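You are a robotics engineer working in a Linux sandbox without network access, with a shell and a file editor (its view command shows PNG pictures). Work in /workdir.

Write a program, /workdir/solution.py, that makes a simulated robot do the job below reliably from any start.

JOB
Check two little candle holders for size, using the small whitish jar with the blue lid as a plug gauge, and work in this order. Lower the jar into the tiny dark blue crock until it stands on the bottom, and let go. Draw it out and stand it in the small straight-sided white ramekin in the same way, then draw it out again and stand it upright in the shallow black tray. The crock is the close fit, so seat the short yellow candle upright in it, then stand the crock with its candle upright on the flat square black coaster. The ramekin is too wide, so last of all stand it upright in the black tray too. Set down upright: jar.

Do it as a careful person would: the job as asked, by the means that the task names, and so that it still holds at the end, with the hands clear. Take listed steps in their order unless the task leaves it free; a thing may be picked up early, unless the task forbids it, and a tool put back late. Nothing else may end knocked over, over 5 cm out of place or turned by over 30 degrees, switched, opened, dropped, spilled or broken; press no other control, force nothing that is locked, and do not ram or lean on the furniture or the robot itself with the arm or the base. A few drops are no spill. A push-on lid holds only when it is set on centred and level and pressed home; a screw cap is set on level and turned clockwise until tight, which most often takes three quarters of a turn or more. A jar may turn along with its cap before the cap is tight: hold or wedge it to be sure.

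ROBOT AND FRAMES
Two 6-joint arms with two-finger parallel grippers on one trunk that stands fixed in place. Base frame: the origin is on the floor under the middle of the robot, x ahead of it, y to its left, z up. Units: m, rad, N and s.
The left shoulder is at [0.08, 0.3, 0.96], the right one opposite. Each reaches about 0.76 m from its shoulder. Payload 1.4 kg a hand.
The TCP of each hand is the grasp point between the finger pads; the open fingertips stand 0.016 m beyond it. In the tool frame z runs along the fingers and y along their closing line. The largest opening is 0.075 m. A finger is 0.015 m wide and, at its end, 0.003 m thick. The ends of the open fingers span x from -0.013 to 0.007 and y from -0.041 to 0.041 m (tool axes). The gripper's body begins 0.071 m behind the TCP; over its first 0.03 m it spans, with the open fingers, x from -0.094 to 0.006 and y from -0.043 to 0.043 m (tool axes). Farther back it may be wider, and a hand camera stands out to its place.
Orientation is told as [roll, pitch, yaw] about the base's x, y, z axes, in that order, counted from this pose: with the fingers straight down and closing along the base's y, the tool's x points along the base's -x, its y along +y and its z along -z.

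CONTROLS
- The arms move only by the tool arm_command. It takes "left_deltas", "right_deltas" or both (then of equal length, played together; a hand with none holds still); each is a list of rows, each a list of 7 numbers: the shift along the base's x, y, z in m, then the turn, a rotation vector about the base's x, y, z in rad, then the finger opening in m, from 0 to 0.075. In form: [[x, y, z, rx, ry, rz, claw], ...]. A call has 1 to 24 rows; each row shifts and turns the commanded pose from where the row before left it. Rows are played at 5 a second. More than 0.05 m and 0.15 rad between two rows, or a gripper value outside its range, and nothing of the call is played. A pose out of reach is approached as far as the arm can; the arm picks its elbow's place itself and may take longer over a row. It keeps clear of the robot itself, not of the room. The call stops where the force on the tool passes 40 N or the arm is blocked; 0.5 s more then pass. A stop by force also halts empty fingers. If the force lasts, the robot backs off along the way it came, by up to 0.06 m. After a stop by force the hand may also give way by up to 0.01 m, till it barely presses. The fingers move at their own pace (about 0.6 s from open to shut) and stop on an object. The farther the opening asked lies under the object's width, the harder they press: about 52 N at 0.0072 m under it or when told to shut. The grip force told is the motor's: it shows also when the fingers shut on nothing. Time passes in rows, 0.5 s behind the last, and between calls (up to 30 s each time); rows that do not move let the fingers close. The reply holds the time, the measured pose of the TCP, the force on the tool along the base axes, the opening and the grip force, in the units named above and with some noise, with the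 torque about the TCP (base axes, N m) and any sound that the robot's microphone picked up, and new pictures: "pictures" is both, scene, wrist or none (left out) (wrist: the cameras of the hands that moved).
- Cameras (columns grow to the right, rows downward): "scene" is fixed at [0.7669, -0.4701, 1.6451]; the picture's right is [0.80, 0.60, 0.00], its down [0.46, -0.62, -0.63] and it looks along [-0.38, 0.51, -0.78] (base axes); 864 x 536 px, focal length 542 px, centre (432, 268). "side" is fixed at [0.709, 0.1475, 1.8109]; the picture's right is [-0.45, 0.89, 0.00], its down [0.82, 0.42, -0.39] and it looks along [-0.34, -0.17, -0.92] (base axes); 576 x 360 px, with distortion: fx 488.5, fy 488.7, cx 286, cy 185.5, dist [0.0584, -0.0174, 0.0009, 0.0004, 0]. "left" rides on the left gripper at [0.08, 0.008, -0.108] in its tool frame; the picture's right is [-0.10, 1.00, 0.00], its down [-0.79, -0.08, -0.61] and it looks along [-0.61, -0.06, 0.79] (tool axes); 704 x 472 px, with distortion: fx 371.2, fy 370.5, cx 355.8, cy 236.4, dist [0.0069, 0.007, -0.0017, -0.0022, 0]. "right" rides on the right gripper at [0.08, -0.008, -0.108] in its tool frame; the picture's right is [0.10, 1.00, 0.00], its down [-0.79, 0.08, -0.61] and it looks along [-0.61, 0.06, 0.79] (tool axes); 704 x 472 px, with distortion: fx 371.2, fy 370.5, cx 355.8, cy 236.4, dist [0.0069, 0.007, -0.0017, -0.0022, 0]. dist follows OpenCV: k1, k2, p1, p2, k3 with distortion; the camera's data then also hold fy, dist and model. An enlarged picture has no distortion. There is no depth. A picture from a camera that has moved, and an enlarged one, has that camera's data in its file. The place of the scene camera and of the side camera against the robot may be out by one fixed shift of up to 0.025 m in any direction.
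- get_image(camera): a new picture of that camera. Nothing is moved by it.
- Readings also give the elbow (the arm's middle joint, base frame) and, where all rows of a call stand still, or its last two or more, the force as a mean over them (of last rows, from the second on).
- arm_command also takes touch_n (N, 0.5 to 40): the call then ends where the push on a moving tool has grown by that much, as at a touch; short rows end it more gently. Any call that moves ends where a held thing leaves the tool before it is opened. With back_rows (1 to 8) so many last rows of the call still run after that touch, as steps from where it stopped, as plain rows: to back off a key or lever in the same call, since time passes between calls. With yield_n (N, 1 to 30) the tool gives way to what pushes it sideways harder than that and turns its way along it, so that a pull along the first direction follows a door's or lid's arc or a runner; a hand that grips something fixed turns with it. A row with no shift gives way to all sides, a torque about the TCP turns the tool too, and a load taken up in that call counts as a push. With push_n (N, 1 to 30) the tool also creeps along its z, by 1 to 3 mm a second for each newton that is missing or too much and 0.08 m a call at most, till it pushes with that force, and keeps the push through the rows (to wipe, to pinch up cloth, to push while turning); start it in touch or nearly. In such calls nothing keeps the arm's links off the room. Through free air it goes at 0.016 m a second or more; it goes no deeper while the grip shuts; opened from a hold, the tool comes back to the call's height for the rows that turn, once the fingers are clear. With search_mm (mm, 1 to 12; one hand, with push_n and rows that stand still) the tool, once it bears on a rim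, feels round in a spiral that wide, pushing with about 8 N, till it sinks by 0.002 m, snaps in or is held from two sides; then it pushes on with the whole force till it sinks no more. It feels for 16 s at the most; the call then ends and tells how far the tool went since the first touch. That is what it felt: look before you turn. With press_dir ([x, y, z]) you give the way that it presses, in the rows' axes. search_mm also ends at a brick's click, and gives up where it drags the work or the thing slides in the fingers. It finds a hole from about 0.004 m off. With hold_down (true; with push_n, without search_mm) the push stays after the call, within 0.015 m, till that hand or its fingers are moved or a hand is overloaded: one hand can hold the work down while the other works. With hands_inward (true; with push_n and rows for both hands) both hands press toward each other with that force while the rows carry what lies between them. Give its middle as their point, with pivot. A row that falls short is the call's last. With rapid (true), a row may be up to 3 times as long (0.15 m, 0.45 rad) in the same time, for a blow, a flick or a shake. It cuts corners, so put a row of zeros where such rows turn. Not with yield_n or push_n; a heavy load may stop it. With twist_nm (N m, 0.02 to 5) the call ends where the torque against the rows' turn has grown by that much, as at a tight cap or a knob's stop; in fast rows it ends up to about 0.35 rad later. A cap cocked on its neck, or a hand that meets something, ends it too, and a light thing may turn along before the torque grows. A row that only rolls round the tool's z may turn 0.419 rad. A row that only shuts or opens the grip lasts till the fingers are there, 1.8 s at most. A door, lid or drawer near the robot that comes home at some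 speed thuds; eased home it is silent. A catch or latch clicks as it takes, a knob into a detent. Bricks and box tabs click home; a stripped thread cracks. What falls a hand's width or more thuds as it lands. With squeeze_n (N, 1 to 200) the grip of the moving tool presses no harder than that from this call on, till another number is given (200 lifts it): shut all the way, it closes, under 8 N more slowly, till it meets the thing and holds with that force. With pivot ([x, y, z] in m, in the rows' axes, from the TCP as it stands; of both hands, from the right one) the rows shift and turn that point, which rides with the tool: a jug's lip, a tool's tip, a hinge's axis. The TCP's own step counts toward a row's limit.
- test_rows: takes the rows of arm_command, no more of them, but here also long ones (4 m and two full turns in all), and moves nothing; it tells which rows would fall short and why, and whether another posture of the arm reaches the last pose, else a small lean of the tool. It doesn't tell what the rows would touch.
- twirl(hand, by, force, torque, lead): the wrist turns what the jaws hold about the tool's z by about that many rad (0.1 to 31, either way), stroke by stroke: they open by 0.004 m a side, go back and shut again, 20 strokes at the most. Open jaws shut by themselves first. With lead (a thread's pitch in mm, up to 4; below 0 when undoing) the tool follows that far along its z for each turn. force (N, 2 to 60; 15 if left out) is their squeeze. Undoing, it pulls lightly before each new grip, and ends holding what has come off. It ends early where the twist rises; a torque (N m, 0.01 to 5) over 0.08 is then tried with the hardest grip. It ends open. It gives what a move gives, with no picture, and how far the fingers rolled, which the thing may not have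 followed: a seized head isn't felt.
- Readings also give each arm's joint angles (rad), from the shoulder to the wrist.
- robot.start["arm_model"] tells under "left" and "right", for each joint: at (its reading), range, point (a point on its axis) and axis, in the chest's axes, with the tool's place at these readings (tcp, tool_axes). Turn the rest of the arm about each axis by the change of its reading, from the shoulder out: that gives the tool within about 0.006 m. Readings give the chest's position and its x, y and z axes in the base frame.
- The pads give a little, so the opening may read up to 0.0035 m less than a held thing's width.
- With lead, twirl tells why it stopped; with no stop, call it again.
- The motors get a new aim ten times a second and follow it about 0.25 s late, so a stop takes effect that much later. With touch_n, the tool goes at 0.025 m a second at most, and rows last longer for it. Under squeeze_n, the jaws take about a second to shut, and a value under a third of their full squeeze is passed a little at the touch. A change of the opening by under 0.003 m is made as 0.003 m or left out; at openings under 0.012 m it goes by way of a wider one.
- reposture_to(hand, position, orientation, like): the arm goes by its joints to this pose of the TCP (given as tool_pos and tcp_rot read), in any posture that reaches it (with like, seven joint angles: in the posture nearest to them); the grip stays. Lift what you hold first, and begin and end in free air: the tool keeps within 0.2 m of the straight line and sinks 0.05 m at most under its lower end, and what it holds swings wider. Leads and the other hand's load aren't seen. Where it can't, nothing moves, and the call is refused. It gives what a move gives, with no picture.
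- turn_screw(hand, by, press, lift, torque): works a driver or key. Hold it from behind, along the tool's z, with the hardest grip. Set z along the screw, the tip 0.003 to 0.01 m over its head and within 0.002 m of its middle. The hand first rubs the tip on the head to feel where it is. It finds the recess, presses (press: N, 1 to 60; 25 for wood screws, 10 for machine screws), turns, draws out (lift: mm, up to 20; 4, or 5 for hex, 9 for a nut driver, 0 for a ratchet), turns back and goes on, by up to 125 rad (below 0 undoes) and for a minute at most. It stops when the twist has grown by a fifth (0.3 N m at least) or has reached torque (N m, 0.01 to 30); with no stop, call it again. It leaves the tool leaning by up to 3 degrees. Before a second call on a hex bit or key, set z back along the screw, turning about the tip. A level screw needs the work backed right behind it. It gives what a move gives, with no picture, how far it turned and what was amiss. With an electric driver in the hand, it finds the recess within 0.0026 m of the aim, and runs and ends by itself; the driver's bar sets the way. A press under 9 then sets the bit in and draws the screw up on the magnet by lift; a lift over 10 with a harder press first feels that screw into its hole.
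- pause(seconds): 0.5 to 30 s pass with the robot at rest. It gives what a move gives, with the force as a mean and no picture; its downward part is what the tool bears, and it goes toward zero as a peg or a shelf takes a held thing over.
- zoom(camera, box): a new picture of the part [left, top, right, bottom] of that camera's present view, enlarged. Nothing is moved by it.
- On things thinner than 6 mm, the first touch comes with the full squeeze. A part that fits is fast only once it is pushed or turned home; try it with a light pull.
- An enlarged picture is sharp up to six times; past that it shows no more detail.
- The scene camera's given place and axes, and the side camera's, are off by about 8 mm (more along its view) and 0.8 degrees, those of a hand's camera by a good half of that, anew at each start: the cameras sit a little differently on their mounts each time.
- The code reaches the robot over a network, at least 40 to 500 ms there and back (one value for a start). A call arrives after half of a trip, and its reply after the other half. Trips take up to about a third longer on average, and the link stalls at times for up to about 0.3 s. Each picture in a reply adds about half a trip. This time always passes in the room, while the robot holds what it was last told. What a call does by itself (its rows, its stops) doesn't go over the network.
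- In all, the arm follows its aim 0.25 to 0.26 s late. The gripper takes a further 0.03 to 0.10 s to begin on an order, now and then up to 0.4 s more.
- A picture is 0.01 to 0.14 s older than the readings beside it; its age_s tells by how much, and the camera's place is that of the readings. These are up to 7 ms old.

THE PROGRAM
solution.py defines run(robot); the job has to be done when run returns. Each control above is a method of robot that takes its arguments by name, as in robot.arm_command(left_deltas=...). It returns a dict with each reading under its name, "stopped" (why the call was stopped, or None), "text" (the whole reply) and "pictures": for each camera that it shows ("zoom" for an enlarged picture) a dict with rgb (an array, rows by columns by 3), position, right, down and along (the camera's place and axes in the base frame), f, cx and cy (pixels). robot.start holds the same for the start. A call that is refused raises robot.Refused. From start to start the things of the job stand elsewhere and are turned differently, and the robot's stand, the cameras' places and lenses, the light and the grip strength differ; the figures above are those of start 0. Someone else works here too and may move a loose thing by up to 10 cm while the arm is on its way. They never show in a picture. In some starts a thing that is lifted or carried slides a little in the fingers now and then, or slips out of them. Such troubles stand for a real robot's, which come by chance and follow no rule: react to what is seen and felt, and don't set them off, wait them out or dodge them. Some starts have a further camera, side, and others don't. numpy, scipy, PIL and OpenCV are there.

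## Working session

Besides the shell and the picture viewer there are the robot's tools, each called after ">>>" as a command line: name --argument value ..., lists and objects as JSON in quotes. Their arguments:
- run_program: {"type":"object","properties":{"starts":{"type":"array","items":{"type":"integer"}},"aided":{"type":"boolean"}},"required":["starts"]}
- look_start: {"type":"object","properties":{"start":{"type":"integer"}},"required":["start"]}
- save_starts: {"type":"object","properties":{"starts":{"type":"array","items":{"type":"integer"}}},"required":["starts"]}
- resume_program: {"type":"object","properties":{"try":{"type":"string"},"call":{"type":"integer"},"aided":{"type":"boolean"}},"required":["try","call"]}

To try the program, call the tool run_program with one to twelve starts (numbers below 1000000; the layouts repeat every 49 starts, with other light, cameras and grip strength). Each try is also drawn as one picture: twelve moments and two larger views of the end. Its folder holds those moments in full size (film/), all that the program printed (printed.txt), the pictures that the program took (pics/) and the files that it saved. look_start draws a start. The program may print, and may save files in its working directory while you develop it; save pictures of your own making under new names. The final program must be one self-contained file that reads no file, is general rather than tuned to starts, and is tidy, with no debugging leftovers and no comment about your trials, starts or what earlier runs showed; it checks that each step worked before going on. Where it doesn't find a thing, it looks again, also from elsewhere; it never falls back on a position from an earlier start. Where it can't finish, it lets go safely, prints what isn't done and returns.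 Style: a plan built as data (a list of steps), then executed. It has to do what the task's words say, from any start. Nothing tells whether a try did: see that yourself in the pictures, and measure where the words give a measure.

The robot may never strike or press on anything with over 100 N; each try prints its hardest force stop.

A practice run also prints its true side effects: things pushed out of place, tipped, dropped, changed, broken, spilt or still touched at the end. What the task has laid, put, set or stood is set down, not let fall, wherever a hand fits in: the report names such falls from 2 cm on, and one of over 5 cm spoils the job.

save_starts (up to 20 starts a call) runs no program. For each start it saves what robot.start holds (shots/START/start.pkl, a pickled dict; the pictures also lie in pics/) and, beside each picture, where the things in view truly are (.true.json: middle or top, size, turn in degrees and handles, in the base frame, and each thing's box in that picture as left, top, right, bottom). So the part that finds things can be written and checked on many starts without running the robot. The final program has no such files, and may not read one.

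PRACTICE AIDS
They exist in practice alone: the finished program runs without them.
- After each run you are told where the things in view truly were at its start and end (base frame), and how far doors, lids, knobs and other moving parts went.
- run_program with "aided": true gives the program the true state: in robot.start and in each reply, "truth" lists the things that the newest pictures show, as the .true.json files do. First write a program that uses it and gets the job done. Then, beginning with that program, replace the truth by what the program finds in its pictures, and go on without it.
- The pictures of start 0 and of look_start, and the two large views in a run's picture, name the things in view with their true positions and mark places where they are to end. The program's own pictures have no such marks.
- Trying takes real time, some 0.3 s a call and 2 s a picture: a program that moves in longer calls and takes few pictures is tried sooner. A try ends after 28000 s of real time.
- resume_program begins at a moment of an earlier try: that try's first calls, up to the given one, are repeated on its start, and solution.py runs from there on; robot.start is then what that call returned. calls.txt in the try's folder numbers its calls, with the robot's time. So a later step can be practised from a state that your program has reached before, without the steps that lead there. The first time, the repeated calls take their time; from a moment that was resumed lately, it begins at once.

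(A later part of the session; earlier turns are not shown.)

View /tmp/s1.png

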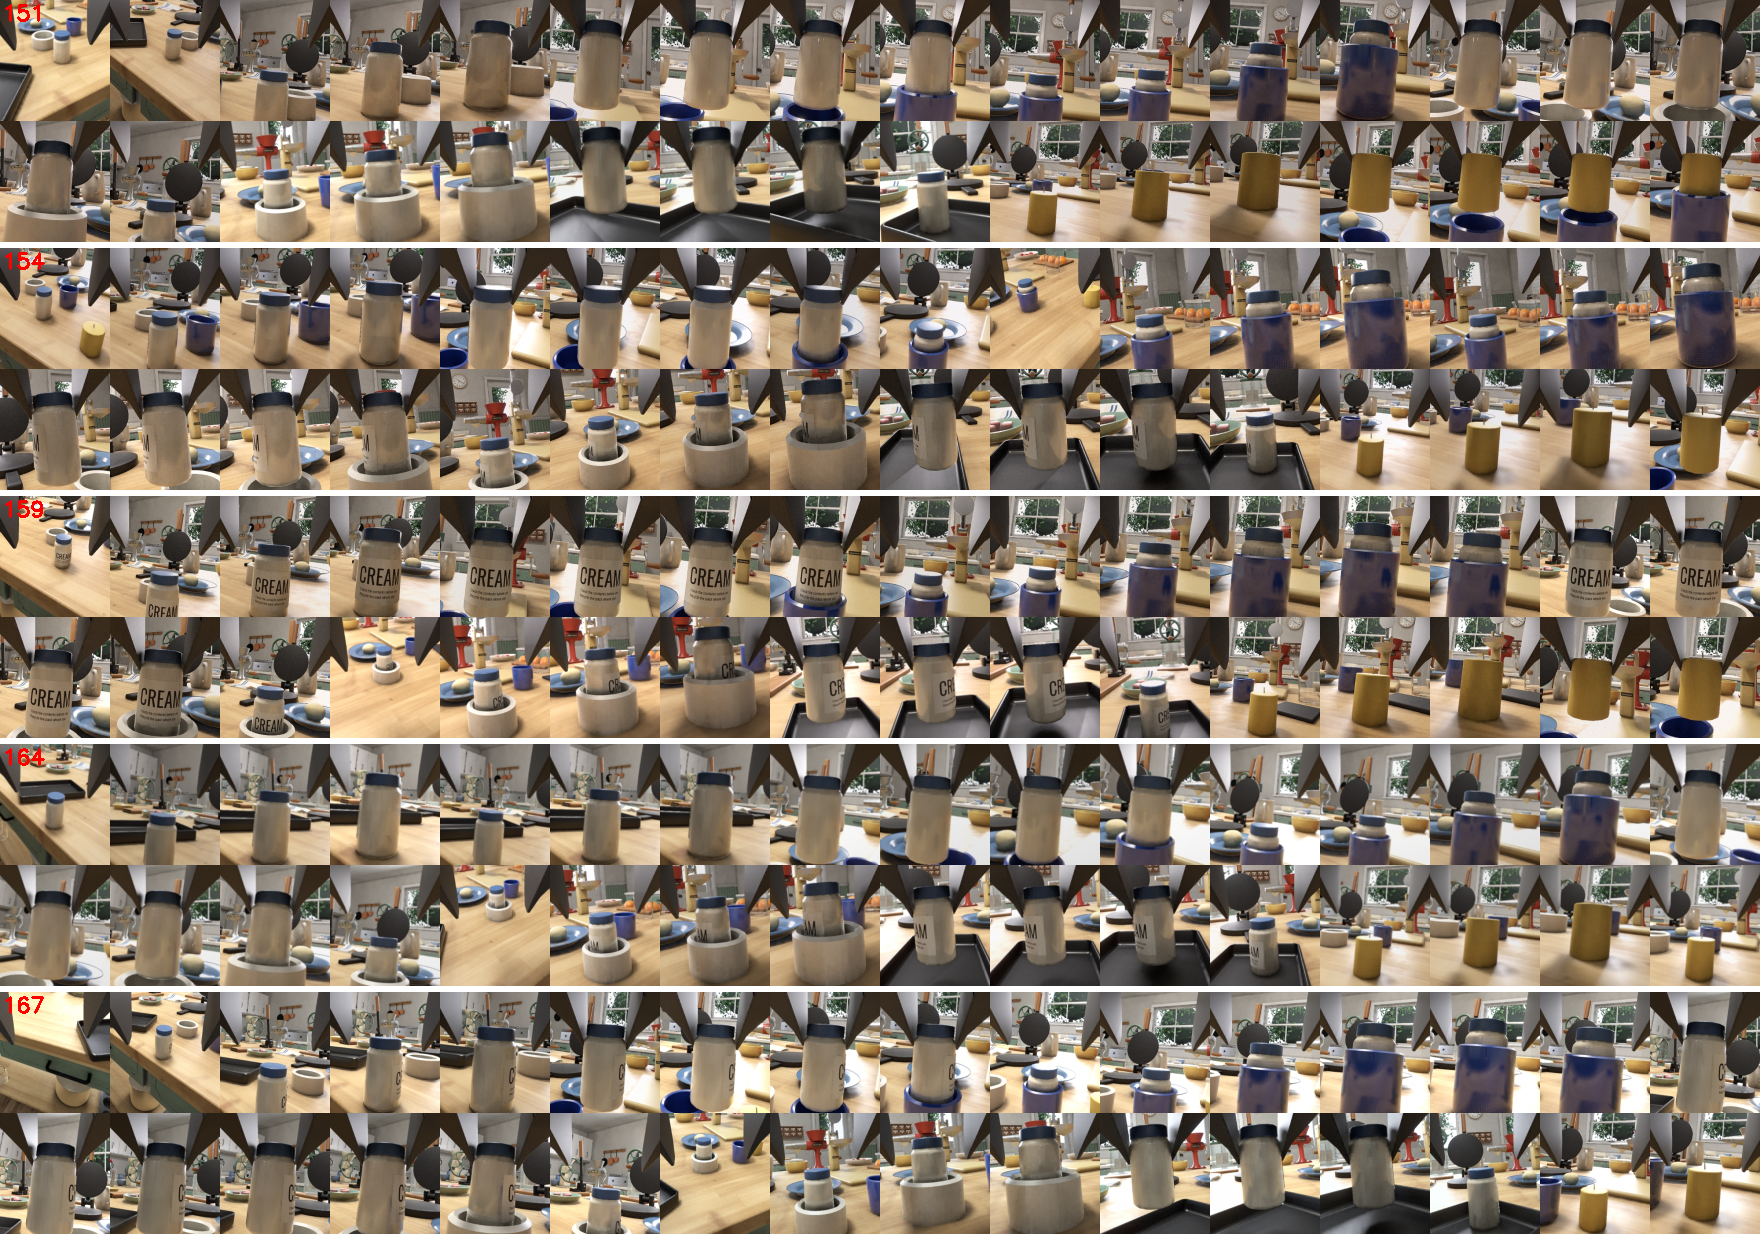

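View /tmp/s2.png

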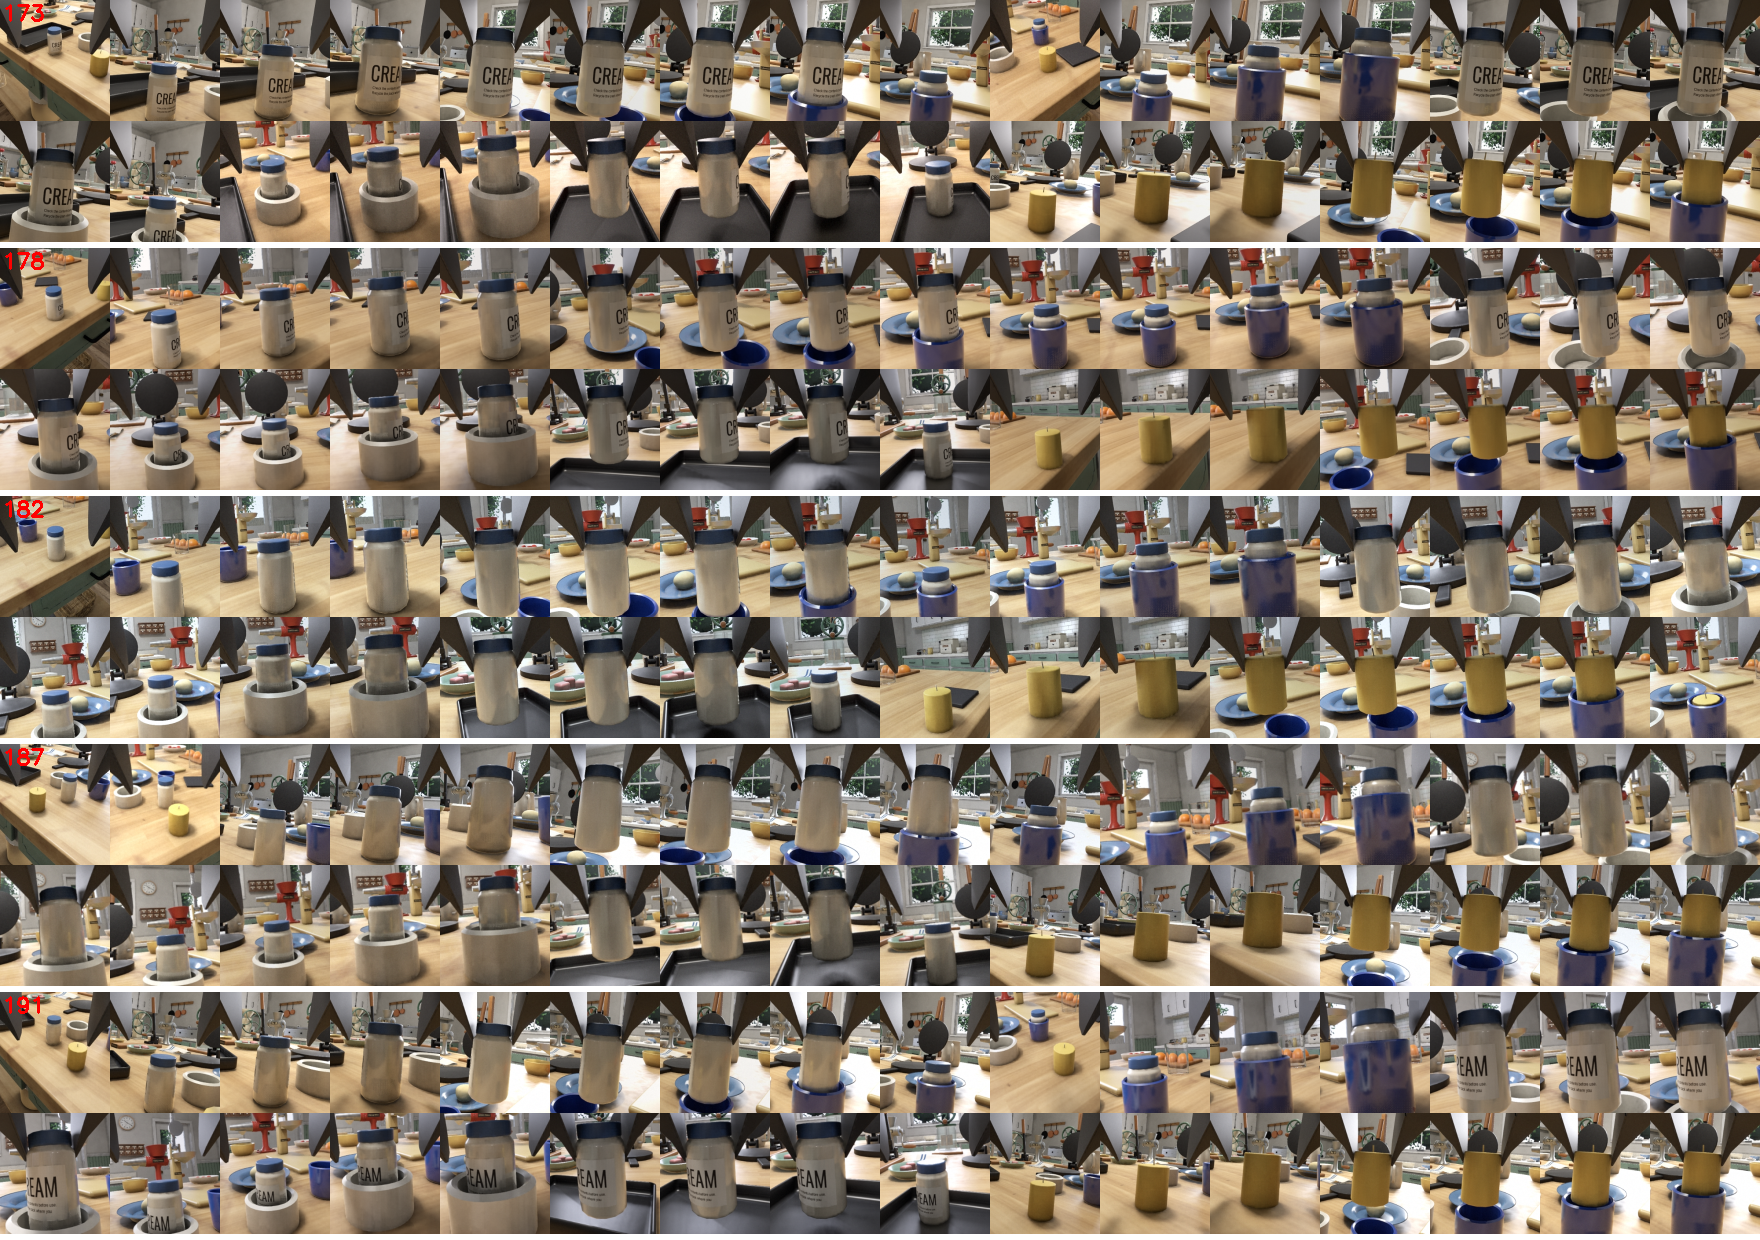

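View /workdir/runs/052_start154/film.png

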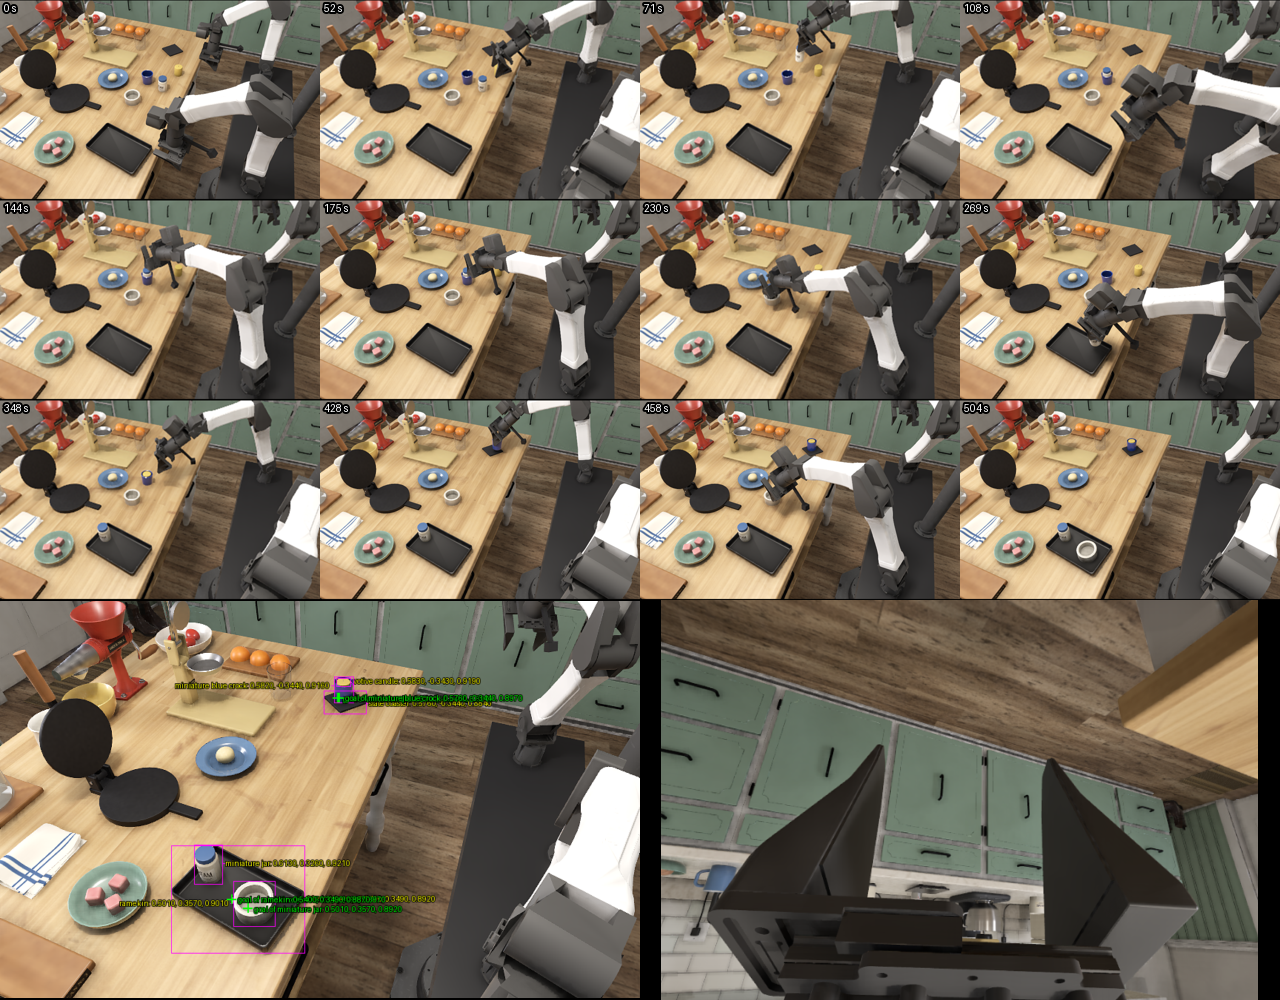

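View /workdir/runs/052_start173/film.png

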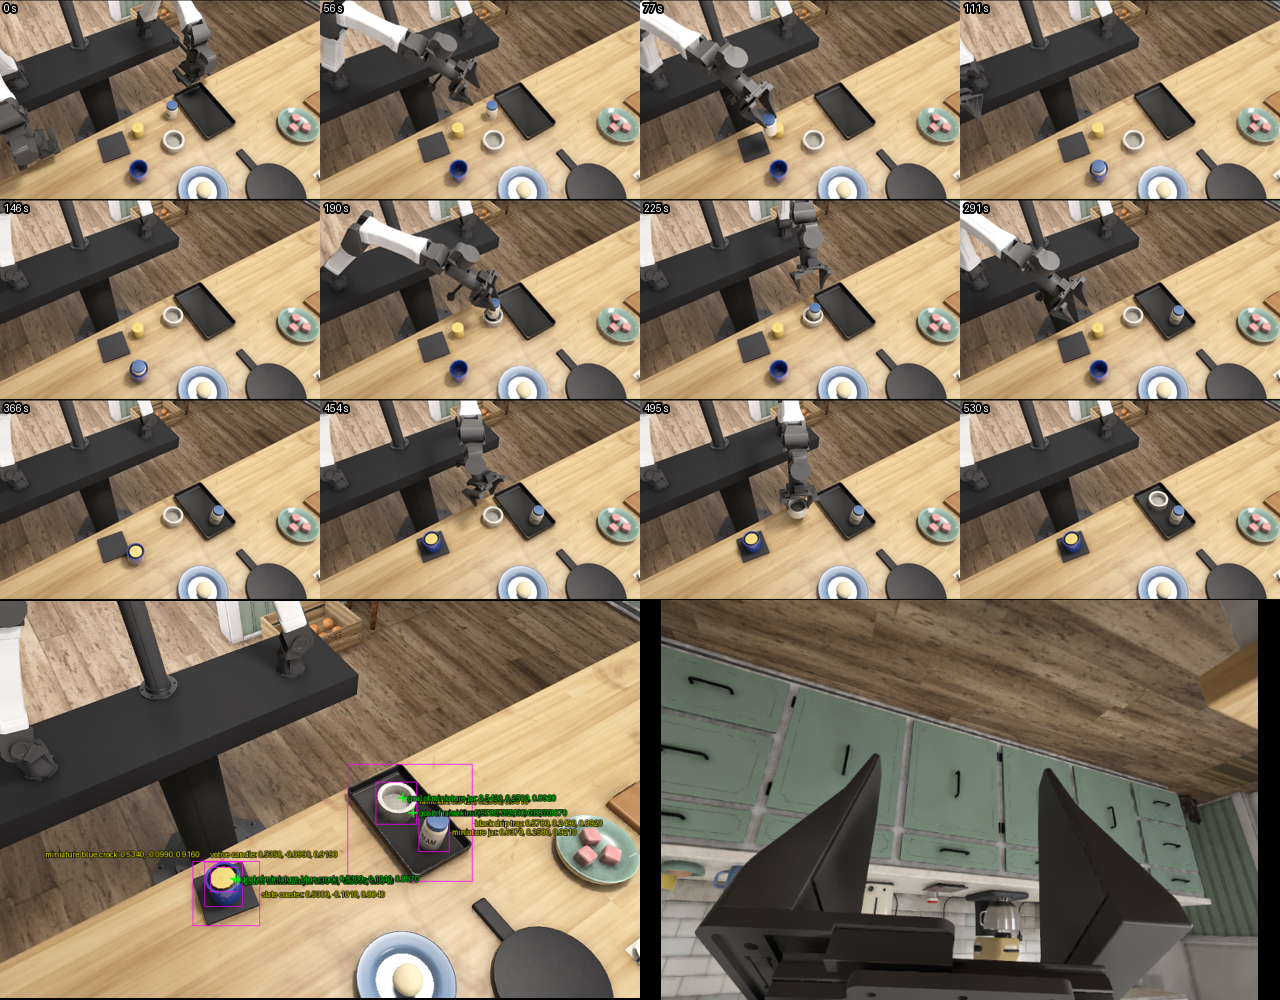

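View /workdir/runs/052_start164/film.png

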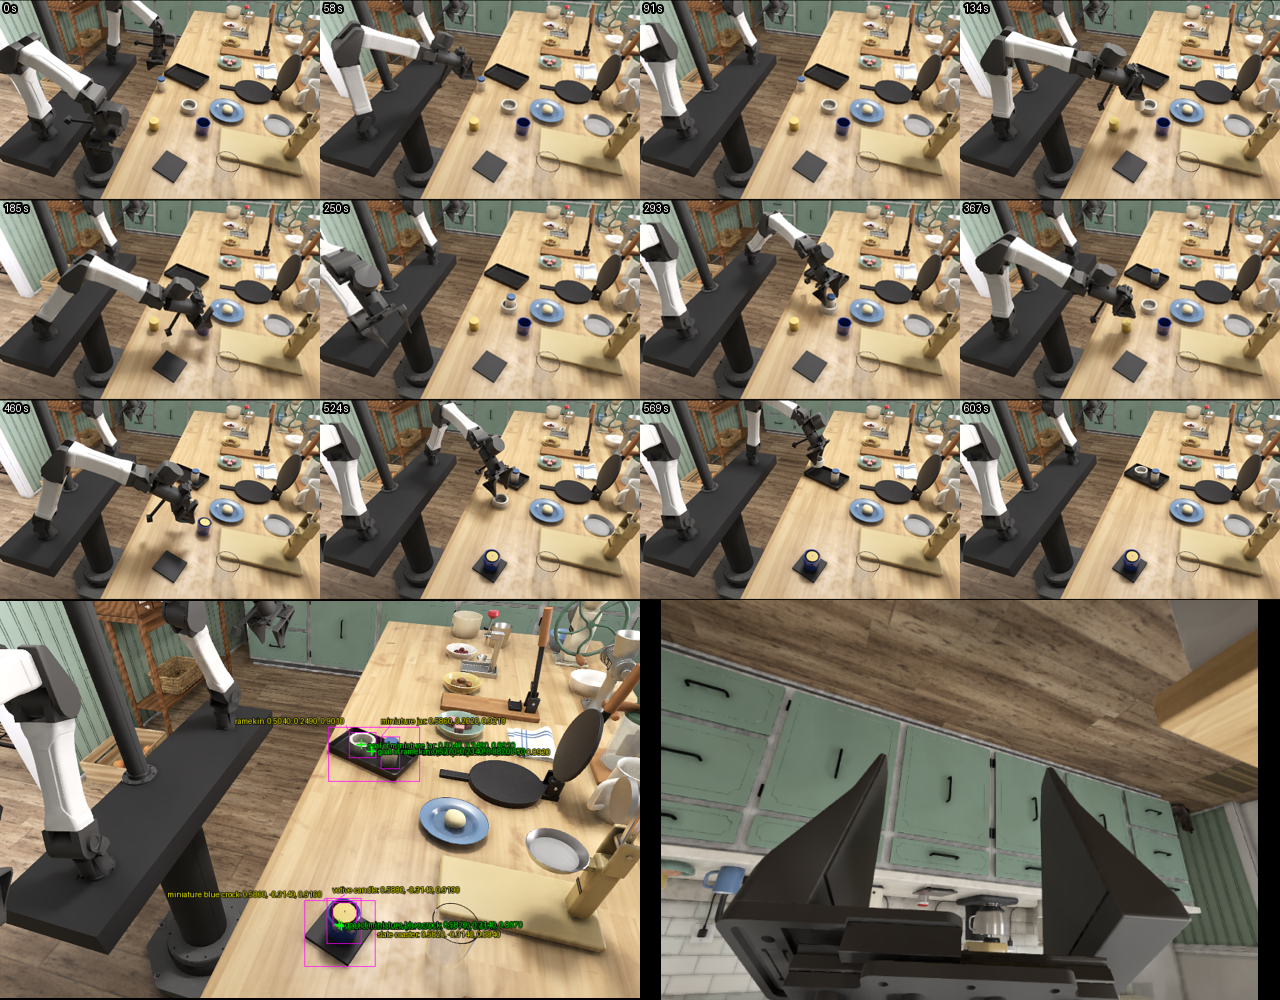

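```bash
cd /workdir && md5sum solution.py dev/final_v14.py && python -c "import ast,sys; ast.parse(open('solution.py').read()); print('parses')" && wc -l solution.py
```

```text
d51fbc2ab331175135129e935d15755f  solution.py
d51fbc2ab331175135129e935d15755f  dev/final_v14.py
parses
1790 solution.py
```

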